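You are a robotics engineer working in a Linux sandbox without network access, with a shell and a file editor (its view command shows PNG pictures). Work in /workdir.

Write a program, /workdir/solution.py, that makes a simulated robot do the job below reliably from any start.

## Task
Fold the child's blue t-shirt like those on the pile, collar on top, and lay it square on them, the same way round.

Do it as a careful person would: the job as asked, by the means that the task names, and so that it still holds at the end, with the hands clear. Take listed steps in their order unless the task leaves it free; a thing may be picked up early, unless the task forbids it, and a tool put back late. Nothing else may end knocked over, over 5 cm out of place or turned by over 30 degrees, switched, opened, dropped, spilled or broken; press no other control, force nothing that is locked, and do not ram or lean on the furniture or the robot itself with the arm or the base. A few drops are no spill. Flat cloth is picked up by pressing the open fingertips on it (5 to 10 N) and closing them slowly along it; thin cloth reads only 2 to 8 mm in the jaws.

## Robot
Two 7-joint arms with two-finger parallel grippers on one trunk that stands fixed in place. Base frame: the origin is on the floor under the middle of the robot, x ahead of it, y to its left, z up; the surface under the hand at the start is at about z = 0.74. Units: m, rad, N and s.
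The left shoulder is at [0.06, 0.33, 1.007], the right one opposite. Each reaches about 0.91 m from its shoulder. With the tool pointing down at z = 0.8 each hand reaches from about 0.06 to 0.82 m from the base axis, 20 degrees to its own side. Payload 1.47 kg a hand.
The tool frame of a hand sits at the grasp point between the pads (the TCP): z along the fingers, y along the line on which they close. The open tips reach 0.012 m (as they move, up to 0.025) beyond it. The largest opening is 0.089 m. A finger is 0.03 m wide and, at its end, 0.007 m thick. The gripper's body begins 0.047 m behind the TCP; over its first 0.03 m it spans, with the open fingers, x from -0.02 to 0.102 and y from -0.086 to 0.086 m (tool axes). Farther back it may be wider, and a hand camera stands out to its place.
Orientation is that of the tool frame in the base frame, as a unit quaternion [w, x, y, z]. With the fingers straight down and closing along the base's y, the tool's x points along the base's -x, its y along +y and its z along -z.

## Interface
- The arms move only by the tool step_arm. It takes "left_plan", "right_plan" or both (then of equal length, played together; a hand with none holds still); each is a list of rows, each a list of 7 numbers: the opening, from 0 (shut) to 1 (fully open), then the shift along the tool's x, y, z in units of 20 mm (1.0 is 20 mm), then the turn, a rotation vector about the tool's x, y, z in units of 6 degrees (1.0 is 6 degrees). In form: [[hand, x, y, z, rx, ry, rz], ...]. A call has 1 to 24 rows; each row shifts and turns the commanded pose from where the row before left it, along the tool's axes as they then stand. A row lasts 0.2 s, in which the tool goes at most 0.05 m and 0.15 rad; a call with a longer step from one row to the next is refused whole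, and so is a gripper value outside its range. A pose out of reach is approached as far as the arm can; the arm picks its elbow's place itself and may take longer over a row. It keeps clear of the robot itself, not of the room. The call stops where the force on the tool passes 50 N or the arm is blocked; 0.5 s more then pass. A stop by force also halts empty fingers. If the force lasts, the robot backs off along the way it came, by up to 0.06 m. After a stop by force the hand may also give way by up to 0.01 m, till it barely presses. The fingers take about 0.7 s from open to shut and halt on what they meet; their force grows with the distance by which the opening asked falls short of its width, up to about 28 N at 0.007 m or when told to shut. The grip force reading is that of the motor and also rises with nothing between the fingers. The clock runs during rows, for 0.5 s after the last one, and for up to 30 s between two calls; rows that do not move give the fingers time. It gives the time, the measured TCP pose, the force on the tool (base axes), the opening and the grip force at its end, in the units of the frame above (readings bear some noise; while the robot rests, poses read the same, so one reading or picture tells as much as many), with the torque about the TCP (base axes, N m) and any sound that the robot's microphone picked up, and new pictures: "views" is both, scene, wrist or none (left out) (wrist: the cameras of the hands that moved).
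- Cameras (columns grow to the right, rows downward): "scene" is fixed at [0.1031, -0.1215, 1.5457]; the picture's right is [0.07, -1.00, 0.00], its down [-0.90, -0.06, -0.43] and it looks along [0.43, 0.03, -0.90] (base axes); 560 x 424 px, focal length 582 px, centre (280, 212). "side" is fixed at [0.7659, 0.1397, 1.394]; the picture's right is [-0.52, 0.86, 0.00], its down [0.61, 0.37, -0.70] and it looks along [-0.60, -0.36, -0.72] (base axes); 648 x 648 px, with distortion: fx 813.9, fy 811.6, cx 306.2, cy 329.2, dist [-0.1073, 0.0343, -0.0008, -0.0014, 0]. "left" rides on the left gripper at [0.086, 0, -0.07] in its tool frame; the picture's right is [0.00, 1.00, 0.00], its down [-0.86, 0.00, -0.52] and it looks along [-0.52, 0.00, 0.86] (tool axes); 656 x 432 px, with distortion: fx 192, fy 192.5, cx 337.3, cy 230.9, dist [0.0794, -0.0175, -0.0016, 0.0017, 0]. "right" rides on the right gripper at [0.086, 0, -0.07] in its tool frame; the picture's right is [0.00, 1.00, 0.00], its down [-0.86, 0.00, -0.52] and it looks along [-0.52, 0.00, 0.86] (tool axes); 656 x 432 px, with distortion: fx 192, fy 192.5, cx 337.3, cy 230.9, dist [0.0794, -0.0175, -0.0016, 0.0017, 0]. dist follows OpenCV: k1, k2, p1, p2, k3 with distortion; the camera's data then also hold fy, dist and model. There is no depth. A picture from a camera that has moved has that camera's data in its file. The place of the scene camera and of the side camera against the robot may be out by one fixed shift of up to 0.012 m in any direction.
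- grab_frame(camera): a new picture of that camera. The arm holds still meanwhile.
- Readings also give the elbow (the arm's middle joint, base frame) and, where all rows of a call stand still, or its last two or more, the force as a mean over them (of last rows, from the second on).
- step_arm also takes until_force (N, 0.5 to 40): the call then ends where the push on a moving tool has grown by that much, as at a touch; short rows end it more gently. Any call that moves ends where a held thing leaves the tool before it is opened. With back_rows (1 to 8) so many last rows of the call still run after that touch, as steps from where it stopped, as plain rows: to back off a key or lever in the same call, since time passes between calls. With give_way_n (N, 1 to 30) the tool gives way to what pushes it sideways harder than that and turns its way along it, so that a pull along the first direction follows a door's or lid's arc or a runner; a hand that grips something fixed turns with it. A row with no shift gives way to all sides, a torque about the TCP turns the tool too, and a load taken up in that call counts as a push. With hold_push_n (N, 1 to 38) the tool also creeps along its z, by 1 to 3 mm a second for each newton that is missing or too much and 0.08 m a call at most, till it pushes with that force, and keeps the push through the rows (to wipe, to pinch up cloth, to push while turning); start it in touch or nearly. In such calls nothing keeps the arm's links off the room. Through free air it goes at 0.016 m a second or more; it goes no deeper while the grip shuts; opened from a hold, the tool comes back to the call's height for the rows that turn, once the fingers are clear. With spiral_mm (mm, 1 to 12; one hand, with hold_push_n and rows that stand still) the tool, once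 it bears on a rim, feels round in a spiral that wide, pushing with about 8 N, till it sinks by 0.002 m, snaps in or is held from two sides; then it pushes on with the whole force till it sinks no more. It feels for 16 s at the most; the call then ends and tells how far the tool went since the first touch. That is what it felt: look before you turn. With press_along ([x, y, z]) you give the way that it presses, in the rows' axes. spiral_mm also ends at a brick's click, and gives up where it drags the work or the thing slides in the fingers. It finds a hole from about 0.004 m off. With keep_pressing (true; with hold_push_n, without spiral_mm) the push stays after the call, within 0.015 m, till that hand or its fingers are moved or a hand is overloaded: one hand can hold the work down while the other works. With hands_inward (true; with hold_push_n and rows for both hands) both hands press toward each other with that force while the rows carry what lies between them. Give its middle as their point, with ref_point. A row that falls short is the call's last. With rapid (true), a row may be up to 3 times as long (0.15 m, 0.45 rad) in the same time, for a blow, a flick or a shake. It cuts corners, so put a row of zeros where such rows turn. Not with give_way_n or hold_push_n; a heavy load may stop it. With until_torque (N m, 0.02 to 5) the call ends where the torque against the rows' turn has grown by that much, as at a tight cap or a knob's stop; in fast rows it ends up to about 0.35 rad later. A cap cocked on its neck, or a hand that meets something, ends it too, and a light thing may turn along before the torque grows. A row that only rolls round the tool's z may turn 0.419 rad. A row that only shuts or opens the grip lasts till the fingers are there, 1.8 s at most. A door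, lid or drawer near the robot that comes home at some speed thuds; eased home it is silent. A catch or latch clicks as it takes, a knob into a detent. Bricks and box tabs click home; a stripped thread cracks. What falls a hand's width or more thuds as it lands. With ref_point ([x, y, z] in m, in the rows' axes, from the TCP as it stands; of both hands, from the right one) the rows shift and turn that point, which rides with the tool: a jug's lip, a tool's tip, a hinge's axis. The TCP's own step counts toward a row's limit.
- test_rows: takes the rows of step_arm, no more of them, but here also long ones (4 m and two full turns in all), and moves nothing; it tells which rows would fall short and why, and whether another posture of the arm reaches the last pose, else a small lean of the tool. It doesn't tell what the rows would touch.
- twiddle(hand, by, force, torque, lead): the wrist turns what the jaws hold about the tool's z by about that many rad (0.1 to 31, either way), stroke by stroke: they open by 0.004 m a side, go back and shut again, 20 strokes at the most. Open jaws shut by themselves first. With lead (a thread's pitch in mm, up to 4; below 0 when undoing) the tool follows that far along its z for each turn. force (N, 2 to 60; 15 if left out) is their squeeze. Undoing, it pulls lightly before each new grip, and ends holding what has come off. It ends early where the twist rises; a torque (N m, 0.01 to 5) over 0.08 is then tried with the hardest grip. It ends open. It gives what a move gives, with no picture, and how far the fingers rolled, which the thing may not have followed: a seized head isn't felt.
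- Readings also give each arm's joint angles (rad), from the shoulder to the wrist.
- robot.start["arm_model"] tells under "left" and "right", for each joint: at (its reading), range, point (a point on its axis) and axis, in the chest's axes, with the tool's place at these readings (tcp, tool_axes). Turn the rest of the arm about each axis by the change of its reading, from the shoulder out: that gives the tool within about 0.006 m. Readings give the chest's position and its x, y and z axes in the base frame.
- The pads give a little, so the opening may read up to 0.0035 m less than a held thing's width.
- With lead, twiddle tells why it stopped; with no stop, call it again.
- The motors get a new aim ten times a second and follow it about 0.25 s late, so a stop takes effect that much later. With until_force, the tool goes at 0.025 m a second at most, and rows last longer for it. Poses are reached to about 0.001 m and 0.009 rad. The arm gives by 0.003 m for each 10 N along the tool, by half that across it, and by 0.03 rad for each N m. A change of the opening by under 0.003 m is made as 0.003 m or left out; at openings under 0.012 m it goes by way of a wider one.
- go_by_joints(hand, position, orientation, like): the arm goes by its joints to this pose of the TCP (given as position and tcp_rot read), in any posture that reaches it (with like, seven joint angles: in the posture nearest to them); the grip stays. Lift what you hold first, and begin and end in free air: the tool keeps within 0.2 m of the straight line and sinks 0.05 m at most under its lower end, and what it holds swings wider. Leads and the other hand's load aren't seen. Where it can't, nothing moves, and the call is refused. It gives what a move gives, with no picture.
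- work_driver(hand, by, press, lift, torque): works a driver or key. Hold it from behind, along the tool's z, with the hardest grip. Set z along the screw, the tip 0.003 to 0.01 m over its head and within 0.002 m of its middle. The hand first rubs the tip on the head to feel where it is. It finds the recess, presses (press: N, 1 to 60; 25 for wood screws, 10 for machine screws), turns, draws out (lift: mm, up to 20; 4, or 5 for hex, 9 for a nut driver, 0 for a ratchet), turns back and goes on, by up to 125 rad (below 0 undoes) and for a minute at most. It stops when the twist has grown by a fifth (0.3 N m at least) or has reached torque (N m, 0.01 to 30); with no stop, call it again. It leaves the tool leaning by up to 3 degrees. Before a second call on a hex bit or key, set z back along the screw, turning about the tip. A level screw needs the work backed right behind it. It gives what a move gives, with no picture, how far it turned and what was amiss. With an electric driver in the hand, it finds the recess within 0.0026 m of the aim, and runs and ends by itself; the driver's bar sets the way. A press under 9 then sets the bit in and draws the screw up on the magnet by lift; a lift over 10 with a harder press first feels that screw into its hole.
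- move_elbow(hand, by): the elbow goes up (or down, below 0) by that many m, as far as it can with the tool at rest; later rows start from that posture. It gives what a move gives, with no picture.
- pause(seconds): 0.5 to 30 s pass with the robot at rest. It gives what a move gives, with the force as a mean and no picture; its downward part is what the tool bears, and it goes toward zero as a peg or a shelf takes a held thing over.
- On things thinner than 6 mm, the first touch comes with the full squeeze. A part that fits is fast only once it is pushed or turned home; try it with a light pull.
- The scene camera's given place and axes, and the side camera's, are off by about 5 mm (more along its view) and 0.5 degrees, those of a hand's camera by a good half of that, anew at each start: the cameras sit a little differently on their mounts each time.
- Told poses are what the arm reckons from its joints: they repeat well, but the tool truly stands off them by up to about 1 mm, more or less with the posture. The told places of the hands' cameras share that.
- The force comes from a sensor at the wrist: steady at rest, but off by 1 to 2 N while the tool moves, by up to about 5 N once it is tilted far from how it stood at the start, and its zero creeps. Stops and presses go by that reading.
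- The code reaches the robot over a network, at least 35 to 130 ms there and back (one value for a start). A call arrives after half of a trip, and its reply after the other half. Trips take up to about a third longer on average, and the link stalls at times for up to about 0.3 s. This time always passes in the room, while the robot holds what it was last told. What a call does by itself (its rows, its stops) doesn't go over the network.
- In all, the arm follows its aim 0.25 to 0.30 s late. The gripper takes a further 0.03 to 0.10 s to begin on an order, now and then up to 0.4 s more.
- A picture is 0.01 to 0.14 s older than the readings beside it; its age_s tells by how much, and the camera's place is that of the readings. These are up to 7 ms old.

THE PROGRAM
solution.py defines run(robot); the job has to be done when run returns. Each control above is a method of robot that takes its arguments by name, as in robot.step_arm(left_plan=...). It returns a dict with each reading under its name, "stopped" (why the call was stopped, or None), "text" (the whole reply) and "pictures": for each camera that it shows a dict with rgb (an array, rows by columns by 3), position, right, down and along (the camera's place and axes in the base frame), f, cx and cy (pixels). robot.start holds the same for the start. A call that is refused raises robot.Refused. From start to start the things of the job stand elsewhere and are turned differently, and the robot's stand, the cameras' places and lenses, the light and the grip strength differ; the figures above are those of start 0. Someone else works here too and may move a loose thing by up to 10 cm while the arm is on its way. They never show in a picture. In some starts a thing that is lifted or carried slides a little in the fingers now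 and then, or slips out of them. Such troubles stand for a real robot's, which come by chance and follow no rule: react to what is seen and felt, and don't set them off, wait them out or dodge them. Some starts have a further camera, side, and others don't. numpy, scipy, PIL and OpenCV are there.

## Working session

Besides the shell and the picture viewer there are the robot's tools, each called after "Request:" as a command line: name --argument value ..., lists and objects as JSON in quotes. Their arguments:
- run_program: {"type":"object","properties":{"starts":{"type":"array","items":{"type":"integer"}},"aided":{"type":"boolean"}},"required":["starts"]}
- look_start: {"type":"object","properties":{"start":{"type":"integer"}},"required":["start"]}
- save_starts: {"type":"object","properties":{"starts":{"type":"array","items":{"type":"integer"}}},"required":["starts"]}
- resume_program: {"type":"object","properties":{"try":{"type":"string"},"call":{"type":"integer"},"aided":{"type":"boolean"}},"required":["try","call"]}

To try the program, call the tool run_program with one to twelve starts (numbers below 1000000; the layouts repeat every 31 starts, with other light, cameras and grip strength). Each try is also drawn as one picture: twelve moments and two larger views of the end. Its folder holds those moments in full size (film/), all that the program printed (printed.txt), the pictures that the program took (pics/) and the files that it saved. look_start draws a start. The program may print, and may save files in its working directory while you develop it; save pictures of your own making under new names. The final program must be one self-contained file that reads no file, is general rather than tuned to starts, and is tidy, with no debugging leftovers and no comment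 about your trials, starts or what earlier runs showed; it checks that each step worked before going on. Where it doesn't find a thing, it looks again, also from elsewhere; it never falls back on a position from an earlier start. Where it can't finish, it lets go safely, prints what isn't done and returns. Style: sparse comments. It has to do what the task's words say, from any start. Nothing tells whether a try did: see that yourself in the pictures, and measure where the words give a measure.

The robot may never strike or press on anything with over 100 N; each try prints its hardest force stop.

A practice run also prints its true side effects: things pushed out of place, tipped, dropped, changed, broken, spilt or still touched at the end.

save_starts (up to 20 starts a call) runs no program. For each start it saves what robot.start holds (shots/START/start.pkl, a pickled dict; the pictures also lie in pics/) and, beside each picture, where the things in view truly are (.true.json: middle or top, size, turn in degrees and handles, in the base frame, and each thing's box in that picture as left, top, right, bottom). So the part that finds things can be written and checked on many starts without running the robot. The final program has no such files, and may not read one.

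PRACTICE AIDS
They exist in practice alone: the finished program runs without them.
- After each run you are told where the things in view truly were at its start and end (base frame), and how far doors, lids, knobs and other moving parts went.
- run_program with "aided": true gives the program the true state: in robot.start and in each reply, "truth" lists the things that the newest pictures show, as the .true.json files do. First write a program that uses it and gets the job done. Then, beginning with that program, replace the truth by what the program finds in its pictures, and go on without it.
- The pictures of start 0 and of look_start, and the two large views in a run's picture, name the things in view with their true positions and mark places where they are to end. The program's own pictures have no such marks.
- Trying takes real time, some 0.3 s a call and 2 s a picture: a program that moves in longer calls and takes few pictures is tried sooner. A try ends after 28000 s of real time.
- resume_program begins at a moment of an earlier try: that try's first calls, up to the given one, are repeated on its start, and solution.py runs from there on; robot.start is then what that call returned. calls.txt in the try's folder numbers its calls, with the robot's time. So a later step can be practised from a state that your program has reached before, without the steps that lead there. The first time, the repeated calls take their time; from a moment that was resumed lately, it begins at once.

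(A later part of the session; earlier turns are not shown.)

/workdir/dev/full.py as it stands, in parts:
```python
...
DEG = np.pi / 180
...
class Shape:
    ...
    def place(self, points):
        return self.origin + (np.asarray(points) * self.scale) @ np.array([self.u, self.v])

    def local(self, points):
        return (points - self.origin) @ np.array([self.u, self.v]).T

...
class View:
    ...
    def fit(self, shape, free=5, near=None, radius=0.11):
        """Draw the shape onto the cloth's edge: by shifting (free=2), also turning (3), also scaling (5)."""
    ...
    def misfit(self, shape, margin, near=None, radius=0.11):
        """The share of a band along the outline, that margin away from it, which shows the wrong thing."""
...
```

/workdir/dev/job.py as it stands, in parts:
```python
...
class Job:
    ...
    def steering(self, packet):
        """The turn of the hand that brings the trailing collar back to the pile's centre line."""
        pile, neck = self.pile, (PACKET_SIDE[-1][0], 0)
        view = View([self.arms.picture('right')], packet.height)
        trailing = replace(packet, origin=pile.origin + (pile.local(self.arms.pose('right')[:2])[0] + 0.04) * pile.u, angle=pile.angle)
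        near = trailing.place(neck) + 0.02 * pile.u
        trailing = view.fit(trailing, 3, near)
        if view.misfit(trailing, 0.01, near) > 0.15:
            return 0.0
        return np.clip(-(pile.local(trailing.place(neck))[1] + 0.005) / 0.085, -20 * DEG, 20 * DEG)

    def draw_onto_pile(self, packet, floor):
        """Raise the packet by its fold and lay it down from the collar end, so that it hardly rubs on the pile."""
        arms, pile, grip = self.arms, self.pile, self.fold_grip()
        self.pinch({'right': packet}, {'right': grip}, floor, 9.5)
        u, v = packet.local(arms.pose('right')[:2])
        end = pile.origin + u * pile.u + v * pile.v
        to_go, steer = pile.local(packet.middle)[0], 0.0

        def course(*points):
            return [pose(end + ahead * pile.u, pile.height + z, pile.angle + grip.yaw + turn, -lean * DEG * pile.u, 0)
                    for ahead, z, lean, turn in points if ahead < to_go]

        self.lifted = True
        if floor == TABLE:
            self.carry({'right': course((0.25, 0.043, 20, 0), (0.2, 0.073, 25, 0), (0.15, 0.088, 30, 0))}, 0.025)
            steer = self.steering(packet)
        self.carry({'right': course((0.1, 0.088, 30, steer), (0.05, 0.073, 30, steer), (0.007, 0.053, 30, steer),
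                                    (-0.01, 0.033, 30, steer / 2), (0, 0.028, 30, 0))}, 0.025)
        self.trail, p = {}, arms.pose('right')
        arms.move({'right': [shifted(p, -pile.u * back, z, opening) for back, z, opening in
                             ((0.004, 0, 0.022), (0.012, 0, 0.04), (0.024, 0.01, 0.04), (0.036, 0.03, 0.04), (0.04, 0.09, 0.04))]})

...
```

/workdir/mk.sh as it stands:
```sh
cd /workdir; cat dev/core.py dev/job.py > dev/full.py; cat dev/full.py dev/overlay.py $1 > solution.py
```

```bash
cd /workdir && python - <<'E'
s=open('dev/job.py').read()
old=s[s.index("        near = trailing.place(neck) + 0.02 * pile.u"):s.index("    def draw_onto_pile")]
new='''        for radius in 0.11, 0.08, 0.075:
            near = trailing.place(neck) + 0.02 * pile.u
            trailing = view.fit(trailing, 3, near, radius)
        if view.misfit(trailing, 0.01, near) > 0.15:
            return 0.0
        astray = trailing.angle - pile.angle + pile.local(trailing.place(neck))[1] / 0.17
        return np.clip(-astray - 5 * DEG, -18 * DEG, 12 * DEG * 1.5)

'''.replace("12 * DEG * 1.5","18 * DEG")
s=s.replace(old,new)
s=s.replace("end = pile.origin + u * pile.u","end = pile.origin + (u + 0.002) * pile.u")
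open('dev/job.py','w').write(s)
E
sh mk.sh && python dev/mock.py dev/full.py 0 1 2 | tail -5
```

```text
0 t129 j7 2.5 lean fold_sr:6 fold_sl:6 slide:0 find_s:0 fold_a:10 slideP:0 draw_o:23 gap fold_a:31 :37 
1 t113 j7 2.5 lean fold_sr:6 fold_sl:6 fold_a:10 slideP:0 draw_o:30 gap fold_a:31 :37 
2 t125 j7 2.5 lean fold_sr:6 fold_sl:6 slide:0 find_s:0 fold_a:10 slideP:0 draw_o:30 gap fold_a:31 :37 
```

Request:
run_program --starts '[68,108,100,84,85,86,88,89,90,91,92,93]' --aided true

```text
start 68: the program ran to its end; ended at 173 s after 110 calls; force stops 0; side effects: none; picture: runs/057_start68/film.png
truly, at the start (base frame, m): small blue t-shirt middle [0.501, 0.053, 0.742], its own corners (two of the hem, then the upper outer ends) [[0.255, -0.091, 0.742], [0.286, 0.24, 0.742], [0.639, 0.293, 0.743], [0.591, -0.21, 0.743]], the middle of its top edge [0.703, 0.033, 0.742], 100% lying open; folded blue t-shirt middle [0.417, -0.432, 0.771], turned -79.0 degrees; folded blue t-shirt middle [0.428, -0.42, 0.75], turned -82.0 degrees; wash basket middle [0.62, 0.56, 0.782], turned -90.0 degrees
truly, at the end (base frame, m): small blue t-shirt middle [0.416, -0.43, 0.793], its own corners (two of the hem, then the upper outer ends) [[0.503, -0.366, 0.791], [0.514, -0.447, 0.792], [0.434, -0.371, 0.791], [0.446, -0.478, 0.795]], the middle of its top edge [0.526, -0.411, 0.783], 27% lying open; folded blue t-shirt middle [0.417, -0.432, 0.771], turned -79.0 degrees; folded blue t-shirt middle [0.428, -0.42, 0.75], turned -82.0 degrees; wash basket middle [0.62, 0.56, 0.782], turned -90.0 degrees

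start 108: the program ran to its end; ended at 171 s after 107 calls; force stops 0; side effects: none; picture: runs/057_start108/film.png
truly, at the start (base frame, m): small blue t-shirt middle [0.503, 0.084, 0.742], its own corners (two of the hem, then the upper outer ends) [[0.285, -0.099, 0.742], [0.259, 0.233, 0.742], [0.598, 0.345, 0.743], [0.637, -0.158, 0.743]], the middle of its top edge [0.705, 0.1, 0.742], 100% lying open; folded blue t-shirt middle [0.454, -0.351, 0.771], turned -100.0 degrees; folded blue t-shirt middle [0.464, -0.354, 0.75], turned -102.0 degrees
truly, at the end (base frame, m): small blue t-shirt middle [0.441, -0.346, 0.793], its own corners (two of the hem, then the upper outer ends) [[0.529, -0.333, 0.79], [0.519, -0.405, 0.79], [0.479, -0.306, 0.791], [0.457, -0.398, 0.795]], the middle of its top edge [0.554, -0.376, 0.783], 28% lying open; folded blue t-shirt middle [0.454, -0.351, 0.771], turned -100.0 degrees; folded blue t-shirt middle [0.464, -0.354, 0.75], turned -102.0 degrees

start 100: the program ran to its end; ended at 154 s after 98 calls; force stops 0; side effects: none; picture: runs/057_start100/film.png
truly, at the start (base frame, m): small blue t-shirt middle [0.478, 0.073, 0.742], its own corners (two of the hem, then the upper outer ends) [[0.223, -0.054, 0.742], [0.276, 0.274, 0.742], [0.632, 0.304, 0.743], [0.551, -0.194, 0.743]], the middle of its top edge [0.678, 0.041, 0.742], 100% lying open; folded blue t-shirt middle [0.376, -0.437, 0.771], turned -110.0 degrees; folded blue t-shirt middle [0.385, -0.434, 0.75], turned -113.0 degrees
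truly, at the end (base frame, m): small blue t-shirt middle [0.363, -0.436, 0.793], its own corners (two of the hem, then the upper outer ends) [[0.461, -0.438, 0.792], [0.431, -0.502, 0.791], [0.39, -0.436, 0.794], [0.365, -0.489, 0.794]], the middle of its top edge [0.468, -0.476, 0.783], 28% lying open; folded blue t-shirt middle [0.376, -0.437, 0.771], turned -110.0 degrees; folded blue t-shirt middle [0.385, -0.434, 0.75], turned -113.0 degrees; wash basket middle [0.62, 0.56, 0.782], turned -90.0 degrees

start 84: the program ran to its end; ended at 168 s after 107 calls; force stops 0; side effects: none; picture: runs/057_start84/film.png
truly, at the start (base frame, m): small blue t-shirt middle [0.511, 0.091, 0.742], its own corners (two of the hem, then the upper outer ends) [[0.299, -0.1, 0.742], [0.263, 0.231, 0.742], [0.598, 0.354, 0.743], [0.653, -0.148, 0.743]], the middle of its top edge [0.713, 0.113, 0.742], 100% lying open; folded blue t-shirt middle [0.463, -0.385, 0.771], turned -60.0 degrees; folded blue t-shirt middle [0.469, -0.38, 0.75], turned -62.0 degrees
truly, at the end (base frame, m): small blue t-shirt middle [0.466, -0.386, 0.795], its own corners (two of the hem, then the upper outer ends) [[0.531, -0.305, 0.791], [0.565, -0.37, 0.792], [0.538, -0.466, 0.787], [0.445, -0.308, 0.79]], the middle of its top edge [0.561, -0.327, 0.782], 27% lying open; folded blue t-shirt middle [0.463, -0.385, 0.771], turned -60.0 degrees; folded blue t-shirt middle [0.469, -0.38, 0.75], turned -62.0 degrees

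start 85: the program ran to its end; ended at 176 s after 108 calls; force stops 0; side effects: none; picture: runs/057_start85/film.png
truly, at the start (base frame, m): small blue t-shirt middle [0.514, 0.027, 0.742], its own corners (two of the hem, then the upper outer ends) [[0.281, -0.138, 0.742], [0.284, 0.195, 0.742], [0.63, 0.279, 0.743], [0.627, -0.226, 0.743]], the middle of its top edge [0.717, 0.026, 0.742], 100% lying open; folded blue t-shirt middle [0.382, -0.387, 0.771], turned -71.0 degrees; folded blue t-shirt middle [0.39, -0.378, 0.75], turned -73.0 degrees; wash basket middle [0.62, 0.56, 0.782], turned -90.0 degrees
truly, at the end (base frame, m): small blue t-shirt middle [0.385, -0.383, 0.794], its own corners (two of the hem, then the upper outer ends) [[0.45, -0.312, 0.79], [0.48, -0.386, 0.791], [0.41, -0.352, 0.787], [0.417, -0.409, 0.802]], the middle of its top edge [0.491, -0.342, 0.781], 29% lying open; folded blue t-shirt middle [0.382, -0.387, 0.771], turned -71.0 degrees; folded blue t-shirt middle [0.39, -0.378, 0.75], turned -73.0 degrees; wash basket middle [0.62, 0.56, 0.782], turned -90.0 degrees

start 86: the program ran to its end; ended at 183 s after 120 calls; force stops 0; side effects: none; picture: runs/057_start86/film.png
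truly, at the start (base frame, m): small blue t-shirt middle [0.476, 0.043, 0.742], its own corners (two of the hem, then the upper outer ends) [[0.269, -0.153, 0.742], [0.224, 0.177, 0.742], [0.556, 0.308, 0.743], [0.623, -0.192, 0.743]], the middle of its top edge [0.677, 0.07, 0.742], 100% lying open; folded blue t-shirt middle [0.405, -0.435, 0.771], turned -61.0 degrees; folded blue t-shirt middle [0.411, -0.431, 0.75], turned -64.0 degrees
truly, at the end (base frame, m): small blue t-shirt middle [0.404, -0.439, 0.794], its own corners (two of the hem, then the upper outer ends) [[0.463, -0.364, 0.79], [0.502, -0.429, 0.792], [0.419, -0.385, 0.791], [0.449, -0.47, 0.795]], the middle of its top edge [0.508, -0.393, 0.783], 28% lying open; folded blue t-shirt middle [0.405, -0.435, 0.771], turned -61.0 degrees; folded blue t-shirt middle [0.411, -0.431, 0.75], turned -64.0 degrees; wash basket middle [0.62, 0.56, 0.782], turned -90.0 degrees
Looking again: a pinch holds too little cloth

start 88: the program ran to its end; ended at 164 s after 106 calls; force stops 0; side effects: none; picture: runs/057_start88/film.png
truly, at the start (base frame, m): small blue t-shirt middle [0.537, 0.142, 0.742], its own corners (two of the hem, then the upper outer ends) [[0.324, -0.048, 0.742], [0.29, 0.284, 0.742], [0.625, 0.405, 0.743], [0.677, -0.097, 0.743]], the middle of its top edge [0.739, 0.163, 0.742], 100% lying open; folded blue t-shirt middle [0.381, -0.264, 0.771], turned -85.0 degrees; folded blue t-shirt middle [0.393, -0.257, 0.75], turned -88.0 degrees
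truly, at the end (base frame, m): small blue t-shirt middle [0.373, -0.267, 0.794], its own corners (two of the hem, then the upper outer ends) [[0.464, -0.224, 0.791], [0.462, -0.293, 0.791], [0.41, -0.227, 0.794], [0.404, -0.313, 0.796]], the middle of its top edge [0.484, -0.265, 0.783], 26% lying open; folded blue t-shirt middle [0.381, -0.264, 0.771], turned -85.0 degrees; folded blue t-shirt middle [0.393, -0.257, 0.75], turned -88.0 degrees

start 89: the program ran to its end; ended at 170 s after 108 calls; force stops 0; side effects: none; picture: runs/057_start89/film.png
truly, at the start (base frame, m): small blue t-shirt middle [0.478, 0.157, 0.742], its own corners (two of the hem, then the upper outer ends) [[0.275, -0.043, 0.742], [0.224, 0.286, 0.742], [0.552, 0.424, 0.743], [0.631, -0.075, 0.743]], the middle of its top edge [0.678, 0.188, 0.742], 100% lying open; folded blue t-shirt middle [0.459, -0.285, 0.771], turned -104.0 degrees; folded blue t-shirt middle [0.468, -0.285, 0.75], turned -107.0 degrees; wash basket middle [0.62, 0.66, 0.782], turned -90.0 degrees
truly, at the end (base frame, m): small blue t-shirt middle [0.455, -0.286, 0.794], its own corners (two of the hem, then the upper outer ends) [[0.553, -0.27, 0.79], [0.532, -0.334, 0.79], [0.496, -0.246, 0.792], [0.472, -0.341, 0.795]], the middle of its top edge [0.562, -0.319, 0.783], 27% lying open; folded blue t-shirt middle [0.459, -0.285, 0.771], turned -104.0 degrees; folded blue t-shirt middle [0.468, -0.285, 0.75], turned -107.0 degrees

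start 90: the program ran to its end; ended at 156 s after 97 calls; force stops 0; side effects: none; picture: runs/057_start90/film.png
truly, at the start (base frame, m): small blue t-shirt middle [0.459, 0.065, 0.742], its own corners (two of the hem, then the upper outer ends) [[0.229, -0.104, 0.742], [0.226, 0.229, 0.742], [0.571, 0.319, 0.743], [0.576, -0.186, 0.743]], the middle of its top edge [0.662, 0.067, 0.742], 100% lying open; folded blue t-shirt middle [0.399, -0.439, 0.771], turned -79.0 degrees; folded blue t-shirt middle [0.41, -0.427, 0.75], turned -82.0 degrees; wash basket middle [0.62, 0.56, 0.782], turned -90.0 degrees
truly, at the end (base frame, m): small blue t-shirt middle [0.392, -0.441, 0.794], its own corners (two of the hem, then the upper outer ends) [[0.475, -0.381, 0.791], [0.492, -0.452, 0.792], [0.418, -0.392, 0.797], [0.433, -0.482, 0.796]], the middle of its top edge [0.501, -0.42, 0.783], 27% lying open; folded blue t-shirt middle [0.399, -0.439, 0.771], turned -79.0 degrees; folded blue t-shirt middle [0.41, -0.427, 0.75], turned -82.0 degrees

start 91: the program ran to its end; ended at 164 s after 106 calls; force stops 0; side effects: none; picture: runs/057_start91/film.png
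truly, at the start (base frame, m): small blue t-shirt middle [0.544, 0.075, 0.742], its own corners (two of the hem, then the upper outer ends) [[0.325, -0.108, 0.742], [0.301, 0.224, 0.742], [0.64, 0.335, 0.743], [0.677, -0.169, 0.743]], the middle of its top edge [0.746, 0.089, 0.742], 100% lying open; folded blue t-shirt middle [0.455, -0.367, 0.771], turned -87.0 degrees; folded blue t-shirt middle [0.466, -0.361, 0.75], turned -90.0 degrees
truly, at the end (base frame, m): small blue t-shirt middle [0.452, -0.365, 0.793], its own corners (two of the hem, then the upper outer ends) [[0.545, -0.321, 0.792], [0.543, -0.395, 0.791], [0.507, -0.362, 0.787], [0.466, -0.387, 0.794]], the middle of its top edge [0.562, -0.354, 0.783], 27% lying open; folded blue t-shirt middle [0.455, -0.367, 0.771], turned -87.0 degrees; folded blue t-shirt middle [0.466, -0.361, 0.75], turned -90.0 degrees; wash basket middle [0.67, 0.56, 0.782], turned -90.0 degrees

start 92: the program ran to its end; ended at 178 s after 107 calls; force stops 0; side effects: none; picture: runs/057_start92/film.png
truly, at the start (base frame, m): small blue t-shirt middle [0.491, 0.049, 0.742], its own corners (two of the hem, then the upper outer ends) [[0.307, -0.169, 0.742], [0.226, 0.154, 0.742], [0.54, 0.321, 0.742], [0.664, -0.168, 0.743]], the middle of its top edge [0.688, 0.098, 0.742], 100% lying open; folded blue t-shirt middle [0.442, -0.443, 0.771], turned -110.0 degrees; folded blue t-shirt middle [0.452, -0.44, 0.75], turned -113.0 degrees; wash basket middle [0.62, 0.56, 0.782], turned -90.0 degrees
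truly, at the end (base frame, m): small blue t-shirt middle [0.439, -0.442, 0.793], its own corners (two of the hem, then the upper outer ends) [[0.541, -0.443, 0.796], [0.513, -0.513, 0.791], [0.485, -0.414, 0.792], [0.446, -0.497, 0.795]], the middle of its top edge [0.541, -0.488, 0.783], 27% lying open; folded blue t-shirt middle [0.442, -0.443, 0.771], turned -110.0 degrees; folded blue t-shirt middle [0.452, -0.44, 0.75], turned -113.0 degrees

start 93: the program ran to its end; ended at 173 s after 104 calls; force stops 0; side effects: none; picture: runs/057_start93/film.png
truly, at the start (base frame, m): small blue t-shirt middle [0.481, -0.069, 0.742], its own corners (two of the hem, then the upper outer ends) [[0.235, -0.213, 0.742], [0.266, 0.119, 0.742], [0.619, 0.172, 0.743], [0.572, -0.331, 0.743]], the middle of its top edge [0.683, -0.088, 0.742], 100% lying open; folded blue t-shirt middle [0.36, -0.483, 0.771], turned -100.0 degrees; folded blue t-shirt middle [0.37, -0.486, 0.75], turned -103.0 degrees
truly, at the end (base frame, m): small blue t-shirt middle [0.354, -0.475, 0.793], its own corners (two of the hem, then the upper outer ends) [[0.451, -0.451, 0.792], [0.434, -0.526, 0.791], [0.395, -0.451, 0.786], [0.368, -0.528, 0.795]], the middle of its top edge [0.464, -0.485, 0.783], 27% lying open; folded blue t-shirt middle [0.36, -0.483, 0.771], turned -100.0 degrees; folded blue t-shirt middle [0.37, -0.486, 0.75], turned -103.0 degrees; wash basket middle [0.62, 0.46, 0.782], turned -90.0 degrees
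```

```bash
cd /workdir && cat > dev/sum.sh <<'E'
cd /workdir; python dev/meas.py $1; for d in runs/$1_*; do echo ${d#runs/} $(grep -h -E 'steer|overhang|!!' $d/log.txt | cut -c8-| tr -s ' ' | sed 's/pic [0-9]* //') $(grep ' call ' $d/log.txt | tail -3 | sed -E 's/.* w 0.0([0-9]+).*/\1/' | tr '\n' '>') maxmis $(grep -B1 -E '  (shirt|packet|pile) \(' $d/log.txt | grep -o 'mis .*\]' | sed -E 's/.*, (.*)\]/\1/' | sort -n | tail -1); cat $d/printed.txt; done; cd dev && python g3.py $1
E
sh dev/sum.sh 057
```

```text
68    strip hem 189 sh [-82, 88] own [-40, 30] top 25 | pack W 190 L 213 over 23 neckv   5 top 33 | end -101,-79 -103, 85  106,-84   97,104 neck 111, -0 top 41
84    strip hem 184 sh [-89, 91] own [-34, 30] top 24 | pack W 184 L 212 over 28 neckv  -5 top 37 | end -101,-81 -100, 85  102,-89   99, 93 neck 114,  1 top 38
85    strip hem 190 sh [-91, 98] own [-32, 39] top 25 | pack W 200 L 219 over 35 neckv  -1 top 34 | end  -92,-91 -103, 87  107,-93  107, 96 neck 118,  7 top 42
86    strip hem 185 sh [-91, 82] own [-32, 31] top 26 | pack W 189 L 212 over 29 neckv  11 top 35 | end -106,-84  -99, 85  100,-102   91, 91 neck 110,-13 top 38
88    strip hem 173 sh [-92, 88] own [-35, 28] top 25 | pack W 189 L 212 over 27 neckv   9 top 31 | end -112,-84 -107, 89   91,-103   96, 84 neck 103,-10 top 33
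89    strip hem 182 sh [-89, 89] own [-36, 30] top 25 | pack W 190 L 219 over 34 neckv   6 top 31 | end -100,-84 -104, 84   98,-94  104, 85 neck 108, -8 top 38
90    strip hem 185 sh [-92, 89] own [-31, 27] top 26 | pack W 189 L 213 over 25 neckv   6 top 33 | end -106,-88 -113, 83   99,-95   83,101 neck 104, -1 top 33
91    strip hem 185 sh [-87, 99] own [-32, 36] top 21 | pack W 195 L 211 over 23 neckv -11 top 32 | end -105,-87 -104, 93   96,-90   93,100 neck 108,  7 top 33
92    strip hem 188 sh [-90, 82] own [-36, 32] top 25 | pack W 190 L 213 over 23 neckv   4 top 31 | end -107,-77 -102, 91   96,-96   97, 96 neck 108, -8 top 37
93    strip hem 195 sh [-82, 99] own [-37, 43] top 23 | pack W 196 L 210 over 26 neckv  -6 top 31 | end -103,-84 -111, 93   98,-83   95,101 neck 103, 16 top 36
100   strip hem 186 sh [-88, 92] own [-32, 36] top 23 | pack W 197 L 212 over 28 neckv  -6 top 31 | end -115,-85 -110, 91   94,-97   99, 84 neck 100, -5 top 34
108   strip hem 198 sh [-91, 82] own [-35, 43] top 26 | pack W 195 L 214 over 33 neckv   8 top 35 | end -113,-86 -110, 96   95,-90   94, 86 neck 103, -7 top 38
057_start100 steer 1.6 before 9 true neck [219.0, -10.0] overhang 0.000 0.012 085>072>068> maxmis 0.0
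057_start108 steer -1.8 before -3 true neck [203.0, -4.0] overhang -0.000 0.009 077>068>068> maxmis 0.003
057_start68 steer -1.2 before 7 true neck [210.0, -4.0] overhang 0.008 0.010 065>060>060> maxmis 0.0
057_start84 steer -1.8 before 0 true neck [221.0, 3.0] overhang 0.010 0.023 080>072>072> maxmis 0.006
057_start85 steer -1.9 before -2 true neck [230.0, -1.0] overhang 0.013 0.012 064>055>055> maxmis 0.0
057_start86 !! fold_side a pinch holds too little cloth steer 2.1 before -8 true neck [214.0, -7.0] overhang 0.009 0.013 068>064>064> maxmis 0.001
Looking again: a pinch holds too little cloth
057_start88 steer -1.6 before 4 true neck [218.0, -8.0] overhang -0.000 0.015 075>067>065> maxmis 0.0
057_start89 steer 2.9 before 3 true neck [224.0, -9.0] overhang 0.006 0.006 081>044>044> maxmis 0.0
057_start90 steer 0.8 before 1 true neck [214.0, -10.0] overhang 0.004 0.007 075>064>064> maxmis 0.0
057_start91 steer 3.9 before 4 true neck [225.0, -5.0] overhang 0.006 0.008 076>068>068> maxmis 0.0
057_start92 steer -3.5 before 7 true neck [216.0, -3.0] overhang 0.007 0.008 084>076>076> maxmis 0.0
057_start93 steer -1.4 before 6 true neck [224.0, 3.0] overhang 0.003 0.013 067>065>065> maxmis 0.0
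```

View /workdir/out/m.png

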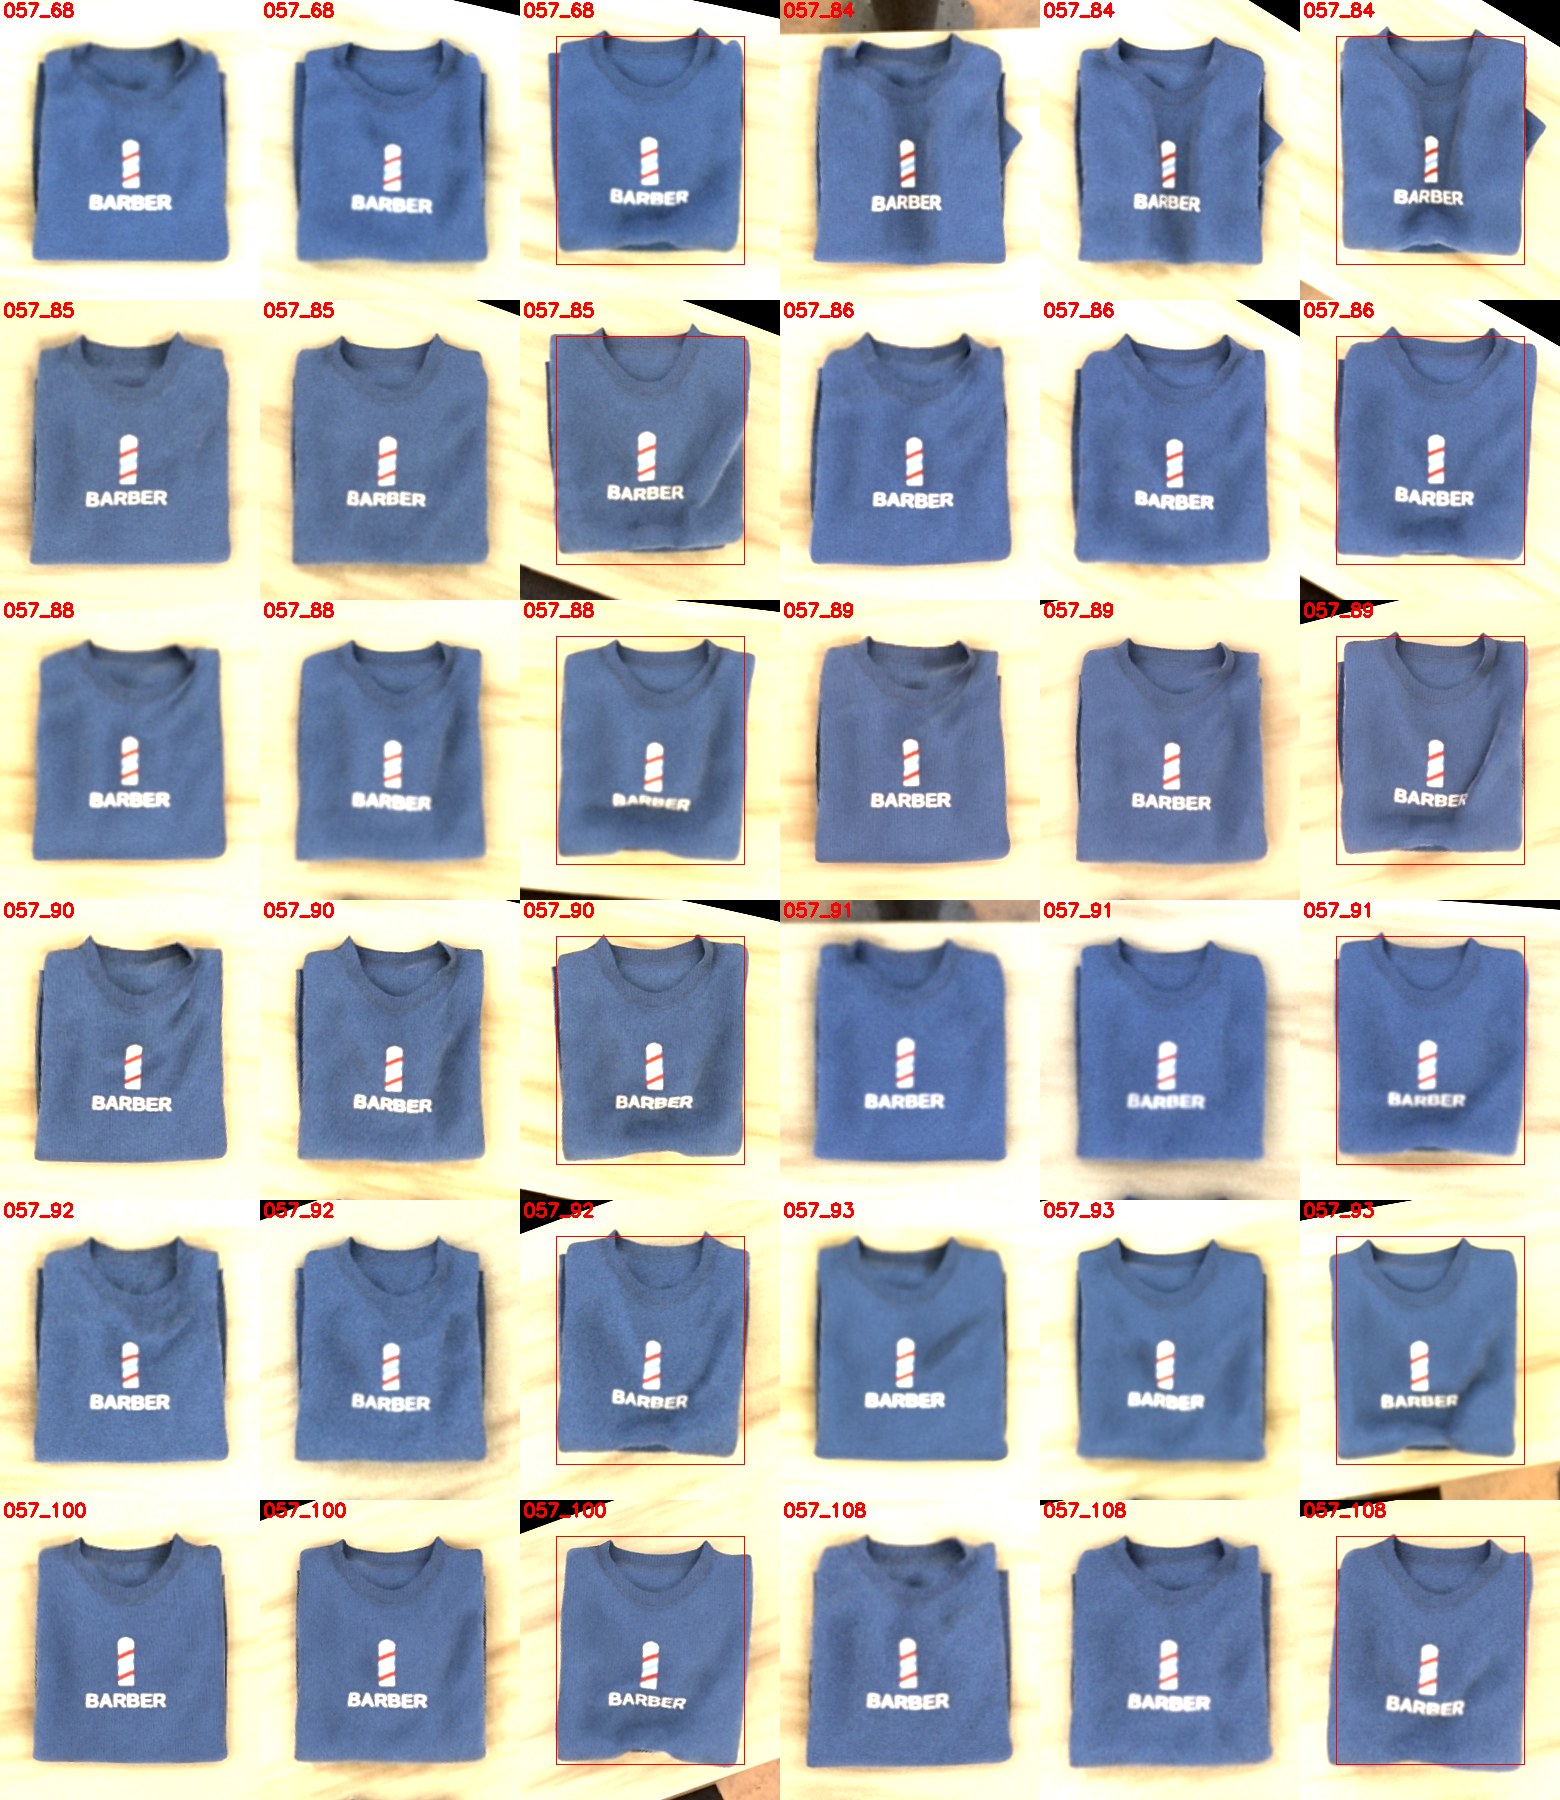

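```bash
cd /workdir; cat dev/job.py
```

```text
# ---------------------------------------------------------------- the job

@dataclass
class Grip:
    """A pinch on the cloth's edge, given in the shape's own frame."""
    edge: tuple
    outward: float
    yaw: float
    bite: float
    lean: float
    splay: float = 0.0

    def pose(self, shape, z):
        out = unit(shape.angle + self.outward)
        opening = self.bite + 0.01
        return pose(shape.place(self.edge) + out * (opening / 2 - self.bite), z, shape.angle + self.yaw,
                    out * self.lean + shape.v * self.splay, opening)


def gap(a, b):
    return cKDTree(a.border()[0]).query(b.border()[0])[0].min()


class Job:
    def __init__(self, robot):
        self.arms = Arms(robot)
        self.shirt = Shape(OPEN, np.array([0.28, 0.0]), 0.0, np.ones(2), TABLE + 0.002)
        self.pile = self.packet = None
        self.lifted = False
        self.deeper = 0.0   # added to the bite after a pinch that held too little
        self.trail = {}     # the poses that the held cloth has been taken through

    # looking

    def look(self, spots):
        """Pictures from these poses. The hands go sideways first, so that they pass each other widely."""
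        self.arms.rise(TABLE + 0.16)
        now = {h: self.arms.pose(h) for h in spots}
        self.arms.move({h: [now[h] + (p - now[h]) * [0.1, 0.7, 0.4, 0.4, 0.4, 0.4, 1], p] for h, p in spots.items()})
        return [self.arms.picture(hand) for hand in spots]

    def look_down(self, xy):
        return self.look({'right': overhead(xy, TABLE + 0.32, -np.pi)})[0]

    def wide_looks(self):
        for x, y in (0, 0), (0.06, 0.1), (-0.06, -0.12):
            y += np.clip(self.shirt.middle[1], -0.05, 0.05)
            yield self.look({h: overhead((0.53 + x, y + 0.19 * s), TABLE + 0.44, np.pi * s) for h, s in SIDE.items()})

    def find_shirt(self, *outlines):
        """Find the shirt in whichever of these outlines it has."""
        for pictures in self.wide_looks():
            view = View(pictures, self.shirt.height)
            for outline in outlines:
                found = view.find(replace(self.shirt, outline=outline), 0.35, 35 * DEG, 5)
                if found:
                    # The two cameras disagree by a few percent; only a larger difference is the shirt's own.
                    resized = outline is OPEN and np.abs(found.scale - 1).max() > 0.05
                    self.shirt = found if resized else replace(found, scale=self.shirt.scale)
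                    self.shirt.origin = found.origin + found.middle - self.shirt.middle
                    return outline
        raise Trouble('the shirt does not lie as it should')

    def find_pile(self):
        guess = Shape(PACKET, np.array([0.45, -0.3]), 0.0, np.ones(2), TABLE + 0.03)
        for pictures in self.wide_looks():
            rough = View(pictures, guess.height).search(guess, 1.0, 90 * DEG)
            *pair, above = (self.look_down(rough.middle + (0, y)) for y in (0.06, -0.06, 0))
            rough.height = pile_height(pair, rough) - 0.006
            view = View([above], rough.height)
            rough = view.search(rough, 0.15, 90 * DEG)
            fits = [view.fit(replace(rough, angle=wrap(rough.angle + k * np.pi / 2))) for k in range(4)]
            self.pile = min(fits, key=lambda fit: view.misfit(fit, 0))
            if view.matches(self.pile):
                return True
        raise Trouble('no pile in view')

    def find_folded(self, shape, free):
        for offset in (0, 0), (-0.04, 0.08), (-0.08, -0.05):
            found = View([self.look_down(shape.middle + offset)], shape.height).find(shape, 0.15, 25 * DEG, free)
            if found:
                return found
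        raise Trouble('a folded shirt does not lie as it should')

    def locate(self, picture, shape, spot):
        """The shape as a close picture shows it near that spot of its outline."""
        view, near = View([picture], shape.height), shape.place(spot)
        seen = view.fit(shape, 2, near)
        if np.linalg.norm(seen.origin - shape.origin) > 0.025 or not view.matches(seen, near):
            raise Trouble('a shirt is not where it was')
        return seen

    def check_in_place(self, hands, shape):
        if View([self.arms.picture(h) for h in hands], shape.height).misfit(shape, 0.02, shape.middle, 0.3) > 0.09:
            raise Trouble('a shirt is not where it was')

    def overhang(self):
        """How far cloth reaches beyond the pile at its collar end, and at most on the other three sides."""
        pile = self.pile
        u, v = pile.local(GRID[View([self.look_down(pile.middle)], pile.height + 0.025).cloth]).T
        near = (u > -0.2) & (u < 0.45) & (np.abs(v) < 0.2)
        if not near.any():
            raise Trouble('no pile in view')
        half = pile.size / 2
        return u[near].max() - half[0], max(-u[near].min() - half[0], np.abs(v[near]).max() - half[1])

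    # handling

    def park_left(self):
        self.arms.rise(TABLE + 0.16)
        now = self.arms.pose('left')
        if now[1] < 0.28:
            self.arms.move({'left': [shifted(now, (0.05, 0.2), 0.1), pose((0.42, 0.3), TABLE + 0.26, np.pi)]})

    def hover(self, shape, grips, clearance=0.06):
        """Bring the hands over the grips; give the shape as each of them sees it from there."""
        self.arms.move({h: [g.pose(shape, TABLE + z) for z in (0.16, clearance)] for h, g in grips.items()})
        return {h: self.locate(self.arms.picture(h), shape, g.edge) for h, g in grips.items()}

    def pinch(self, shapes, grips, floor=TABLE, force=6):
        """Pinch the shirt's edge; the inner fingers stay put while the outer ones gather the cloth."""
        arms, ways = self.arms, {}
        arms.move({h: g.pose(shapes[h], floor + 0.011) for h, g in grips.items()}, step=0.03)
        arms.press(grips, force)
        for h, g in grips.items():
            if floor == TABLE and not View([arms.picture(h)], shapes[h].height).matches(shapes[h], shapes[h].place(g.edge)):
                raise Trouble('the shirt has moved from under the fingers')
            p = arms.pose(h)
            inward = -unit(shapes[h].angle + g.outward) * (p[6] - 0.004) / 2
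            ways[h] = [shifted(p, inward * k, opening=p[6] * (1 - k)) for k in np.minimum(np.arange(1, 10) / 8, 1)]
        arms.move(ways, hold_push_n=force)
        self.check_hold(grips, TWO_LAYERS)
        self.trail = {h: [shifted(arms.pose(h), z=0.004)] for h in grips}

    def check_hold(self, hands, thickness):
        if min(self.arms.width(h) for h in hands) < thickness:
            self.deeper = min(self.deeper + 0.004, 0.012)
            raise Trouble('a pinch holds too little cloth')

    def carry(self, ways, step=0.04, thickness=ONE_LAYER):
        for hand, way in ways.items():
            self.trail[hand] += way
        self.arms.move(ways, step)
        self.check_hold(ways, thickness)

    def release(self, backs, opening):
        """Open and sweep each hand back, low, so that the pinched edge falls flat."""
        self.trail, self.deeper = {}, 0.0
        sweep = (0.1, 0, 0.5), (0.3, 0, 1), (0.65, 0, 1), (1, 0.003, 1), (1.25, 0.02, 1), (1.25, 0.06, 1)
        now = {h: self.arms.pose(h) for h in backs}
        self.arms.move({h: [shifted(now[h], back * k, z, opening * o) for k, z, o in sweep] for h, back in backs.items()})

    def let_go(self):
        """Lay back what is still held, the way it came, and lift the open hands."""
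        arms, trail = self.arms, self.trail
        self.trail = {}
        holding = [h for h in trail if arms.width(h) > ONE_LAYER]
        with suppress(Trouble):
            if holding:
                reached = np.linalg.norm((trail[holding[0]] - arms.pose(holding[0]))[:, :3], axis=1).argmin()
                arms.move({h: [shifted(p, z=0 if h in holding else 0.03) for p in way[reached::-1]] for h, way in trail.items()})
        with suppress(Trouble):
            arms.move({h: [shifted(arms.pose(h), opening=max(arms.opening[h], 0.04))] * 3 for h in SIDE})
        arms.rise(TABLE + 0.16)

    def slide(self, shape, spots, route):
        """Press each hand on its spot (u, yaw) of the centre line and take the shape through the route's origins and angles."""
        arms = self.arms

        def on(hand, placed, z):
            u, yaw = spots[hand]
            return pose(placed.place((u, 0)), z, placed.angle + yaw)

        arms.move({h: [shifted(on(h, shape, TABLE + 0.2), (0, 0.06 * SIDE[h])), on(h, shape, TABLE + 0.16)] for h in spots}, level=True)
        self.check_in_place(spots, shape)
        arms.move({h: on(h, shape, shape.height - 0.004) for h in spots}, level=True)
        arms.press(spots, 7)
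        shapes = [replace(shape, origin=origin, angle=angle) for origin, angle in route]
        arms.move({h: [on(h, placed, arms.pose(h)[2]) for placed in shapes] for h in spots}, step=0.025, level=True, hold_push_n=7)
        return shapes[-1]

    def bring_in_reach(self, grips, x):
        """Slide the shirt to lie straight before the robot, unless the grips are in easy reach."""
        self.arms.elbows_out()
        for _ in range(3):
            if all(self.arms.stretch(h, g.pose(self.shirt, TABLE)) < REACH[1] for h, g in grips.items()):
                break
            goal = replace(self.shirt, origin=np.array([x, 0.0]), angle=0.0)
            while gap(goal, self.pile) < 0.05:
                goal.origin += (0, 0.005)
            far = 'left' if self.shirt.middle[1] > 0 else 'right'
            spots = {h: (0.32 if h == far else 0.08, 1.5 * np.pi * s) for h, s in SIDE.items()}
            self.shirt = self.slide(self.shirt, spots, [(goal.origin, goal.angle)])
            self.find_shirt(self.shirt.outline)
            self.arms.elbows_out()

    # steps

    def fold_side(self, far):
        """The far hand takes its own side's sleeve, the other one the hem's corner."""
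        s, near = SIDE[far], 'left' if far == 'right' else 'right'
        slant = {near: 0, far: 10 * DEG}
        edges = {near: (0.018, 0.165 * s), far: (0.343, 0.254 * s)}
        bites = {near: 0.026 + self.deeper, far: 0.029 + self.deeper}
        grips = {h: Grip(edges[h], s * (np.pi / 2 - slant[h]), np.pi * SIDE[h] - s * slant[h], bites[h], 6 * DEG) for h in SIDE}
        self.bring_in_reach(grips, self.shirt.origin[0])
        shapes, ways = self.hover(self.shirt, grips), {}
        self.pinch(shapes, grips)
        # The less cloth the jaws have gathered, the less of it falls beyond them.
        insets = {near: 5 * np.clip(0.0037 - self.arms.width(near), 0, 0.001), far: -0.003}
        for h, shape in shapes.items():
            p, out = self.arms.pose(h), s * shape.v
            radius = s * shape.local(p[:2])[1] - self.pile.size[1] / 2 + insets[h]
            ways[h] = [pose(p[:2] + out * (radius * (np.cos(k * np.pi) - 1) + 0.018 * k),
                            p[2] + 0.002 + 0.8 * radius * np.sin(k * np.pi) + 0.008 * k,
                            p[3] + 2 * s * slant[h] * k, p[4:6] * (1 - k), 0) for k in np.arange(1, 13) / 12]
        for part in slice(2), slice(2, None):
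            self.carry({h: way[part] for h, way in ways.items()})
        self.release({h: -(bites[h] + 0.011) * s * self.shirt.v for h in SIDE}, 0.021)

    def fold_across(self):
        """Take both shoulders down to the hem. The upper half hangs upright, so that the sleeves stay flat on it."""
        arms, bite = self.arms, 0.036 + self.deeper
        grips = {h: Grip((0.427, 0.07 * s), 0, 1.5 * np.pi * s, bite, 7 * DEG, 3 * DEG * s) for h, s in SIDE.items()}
        self.bring_in_reach(grips, 0.225)
        shirt = self.shirt
        arms.move({h: shifted(g.pose(shirt, TABLE + 0.2), (-0.08, 0.06 * SIDE[h])) for h, g in grips.items()})
        self.pinch(self.hover(shirt, grips), grips)

        # Draw the strip straight, and far enough from the table's edge for the collar to come down on the table.
        draw = max(0.03, 0.30 - shirt.origin[0]) * shirt.u
        drawn = {h: shifted(arms.pose(h), draw + 0.003 * s * shirt.v, 0.015) for h, s in SIDE.items()}
        self.carry({h: [shifted(arms.pose(h), z=0.015), p] for h, p in drawn.items()}, thickness=TWO_LAYERS)
        self.trail = {h: [p] for h, p in drawn.items()}
        shirt = replace(shirt, origin=shirt.origin + draw)
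        crease = 0.406 - self.pile.size[0]

        def arch(shape, h, k):
            u, v = shape.local(drawn[h][:2])
            c, s = np.cos(k * np.pi), abs(np.sin(k * np.pi))
            return pose(shape.origin + (crease + (u - crease) * c * abs(c) ** 0.7 + 0.028 * k) * shape.u + v * shape.v,
                        drawn[h][2] + 0.93 * (u - crease) * s ** 1.7 - 0.003 * k, shape.angle + grips[h].yaw,
                        shape.v * grips[h].splay + shape.u * (7 - 17 * k) * DEG, 0)

        self.carry({h: [arch(shirt, h, k / 14) for k in range(1, 8)] for h in SIDE}, 0.045)
        view = View([arms.picture(h) for h in SIDE], shirt.height + 0.004)
        hem = view.fit(shirt, 5, shirt.origin - 0.03 * shirt.u, 0.15)
        if view.matches(hem, hem.origin):
            along = np.mean([p[:2] for p in drawn.values()], axis=0) - hem.origin
            shirt = replace(shirt, origin=hem.origin, angle=np.arctan2(along[1], along[0]))
        self.carry({h: [arch(shirt, h, k / 14) for k in range(8, 15)] for h in SIDE}, 0.045)
        self.packet = Shape(PACKET, shirt.place((0.08, 0)), shirt.angle + np.pi, self.pile.scale, TABLE + 0.015)
        self.release({h: -(bite + 0.007) * shirt.u for h in SIDE}, 0.027)

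    def set_behind_pile(self):
        """Turn the packet like the pile and slide it round to the pile's collar end; tell whether it lay there."""
        pile, packet = self.pile, self.packet
        behind = (pile.size[0] + packet.size[0]) / 2 + 0.05
        u, v = pile.local(packet.middle)
        turn = (packet.angle - pile.angle + np.pi / 2) % (2 * np.pi) - np.pi / 2
        if abs(u - behind) < 0.025 and abs(v) < 0.018 and abs(turn) < 6 * DEG:
            return True

        # The lower layers lag behind the fingers: go a little too far and come back, which evens them out.
        lag, side = np.clip(turn, -4 * DEG, 4 * DEG), np.clip(v, -0.02, 0.02)
        route = [(np.clip(u, 0.17, behind), 0.27, -1.4 * lag), (behind + 0.005, 0.19, -1.4 * lag)] if v > 0.2 else []
        route += [(behind, -0.4 * side, -1.4 * lag), (behind, -0.1 * side, -0.4 * lag)]
        route = [(pile.origin + a * pile.u + b * pile.v, pile.angle + c) for a, b, c in route]
        self.packet = self.slide(replace(packet, angle=pile.angle + turn), {'right': (-0.025, -np.pi)}, route)
        return False

    def fold_grip(self):
        return Grip((PACKET[0, 0], 0), np.pi, -1.5 * np.pi, 0.036 + self.deeper, 10 * DEG)

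    def steering(self, packet):
        """The turn of the hand that brings the trailing collar back to the pile's centre line."""
        pile, neck = self.pile, (PACKET_SIDE[-1][0], 0)
        view = View([self.arms.picture('right')], packet.height)
        trailing = replace(packet, origin=pile.origin + (pile.local(self.arms.pose('right')[:2])[0] + 0.04) * pile.u, angle=pile.angle)
        for radius in 0.11, 0.08, 0.075:
            near = trailing.place(neck) + 0.02 * pile.u
            trailing = view.fit(trailing, 3, near, radius)
        if view.misfit(trailing, 0.01, near) > 0.15:
            return 0.0
        astray = trailing.angle - pile.angle + pile.local(trailing.place(neck))[1] / 0.17
        return np.clip(-astray - 5 * DEG, -18 * DEG, 18 * DEG)

    def draw_onto_pile(self, packet, floor):
        """Raise the packet by its fold and lay it down from the collar end, so that it hardly rubs on the pile."""
        arms, pile, grip = self.arms, self.pile, self.fold_grip()
        self.pinch({'right': packet}, {'right': grip}, floor, 9.5)
        u, v = packet.local(arms.pose('right')[:2])
        end = pile.origin + (u + 0.002) * pile.u + v * pile.v
        to_go, steer = pile.local(packet.middle)[0], 0.0

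        def course(*points):
            return [pose(end + ahead * pile.u, pile.height + z, pile.angle + grip.yaw + turn, -lean * DEG * pile.u, 0)
                    for ahead, z, lean, turn in points if ahead < to_go]

        self.lifted = True
        if floor == TABLE:
            self.carry({'right': course((0.25, 0.043, 20, 0), (0.2, 0.073, 25, 0), (0.15, 0.088, 30, 0))}, 0.025)
            steer = self.steering(packet)
        self.carry({'right': course((0.1, 0.088, 30, steer), (0.05, 0.073, 30, steer), (0.007, 0.053, 30, steer),
                                    (-0.01, 0.033, 30, steer / 2), (0, 0.028, 30, 0))}, 0.025)
        self.trail, p = {}, arms.pose('right')
        arms.move({'right': [shifted(p, -pile.u * back, z, opening) for back, z, opening in
                             ((0.004, 0, 0.022), (0.012, 0, 0.04), (0.024, 0.01, 0.04), (0.036, 0.03, 0.04), (0.04, 0.09, 0.04))]})

    def fold(self):
        """Look how far the shirt is folded and make the next fold; tell whether all are made."""
        if self.packet:
            return True
        outline = self.find_shirt(STRIP, HALF, OPEN)
        if outline is STRIP:
            self.fold_across()
        else:
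            self.fold_side('right' if outline is OPEN else 'left')
        return False

    def stack(self):
        """Look where the packet lies and take it a step further; tell whether it lies square on the pile."""
        self.park_left()
        if self.lifted:
            behind, beside = self.overhang()
            if max(behind, beside) < 0.025:
                return True
            if behind < 0.025:
                raise Trouble('the shirt does not lie square on the pile')
            if behind < self.packet.size[0]:
                packet = replace(self.packet, origin=self.pile.origin + behind * self.pile.u, angle=self.pile.angle)
                self.arms.move({'right': self.fold_grip().pose(packet, TABLE + 0.16)})
                self.draw_onto_pile(packet, self.pile.height + 0.02)
                return False
            self.lifted = False
        self.pile = self.find_folded(self.pile, 3)
        self.packet = self.find_folded(self.packet, 5)
        if self.set_behind_pile():
            packet = self.hover(self.packet, {'right': self.fold_grip()}, 0.09)['right']
            self.check_in_place(['right'], self.pile)
            self.draw_onto_pile(packet, TABLE)
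        return False

    def do(self):
        for step, aim in (self.find_pile, 'finding the pile'), (self.fold, 'folding the shirt'), (self.stack, 'laying it square on the pile'):
            for _ in range(8):
                try:
                    if step():
                        break
                except Trouble as trouble:
                    print('Looking again:', trouble)
                    self.let_go()
            else:
                raise Trouble(aim)


def run(robot):
    try:
        Job(robot).do()
    except Trouble as trouble:
        print('Not done:', trouble)
```

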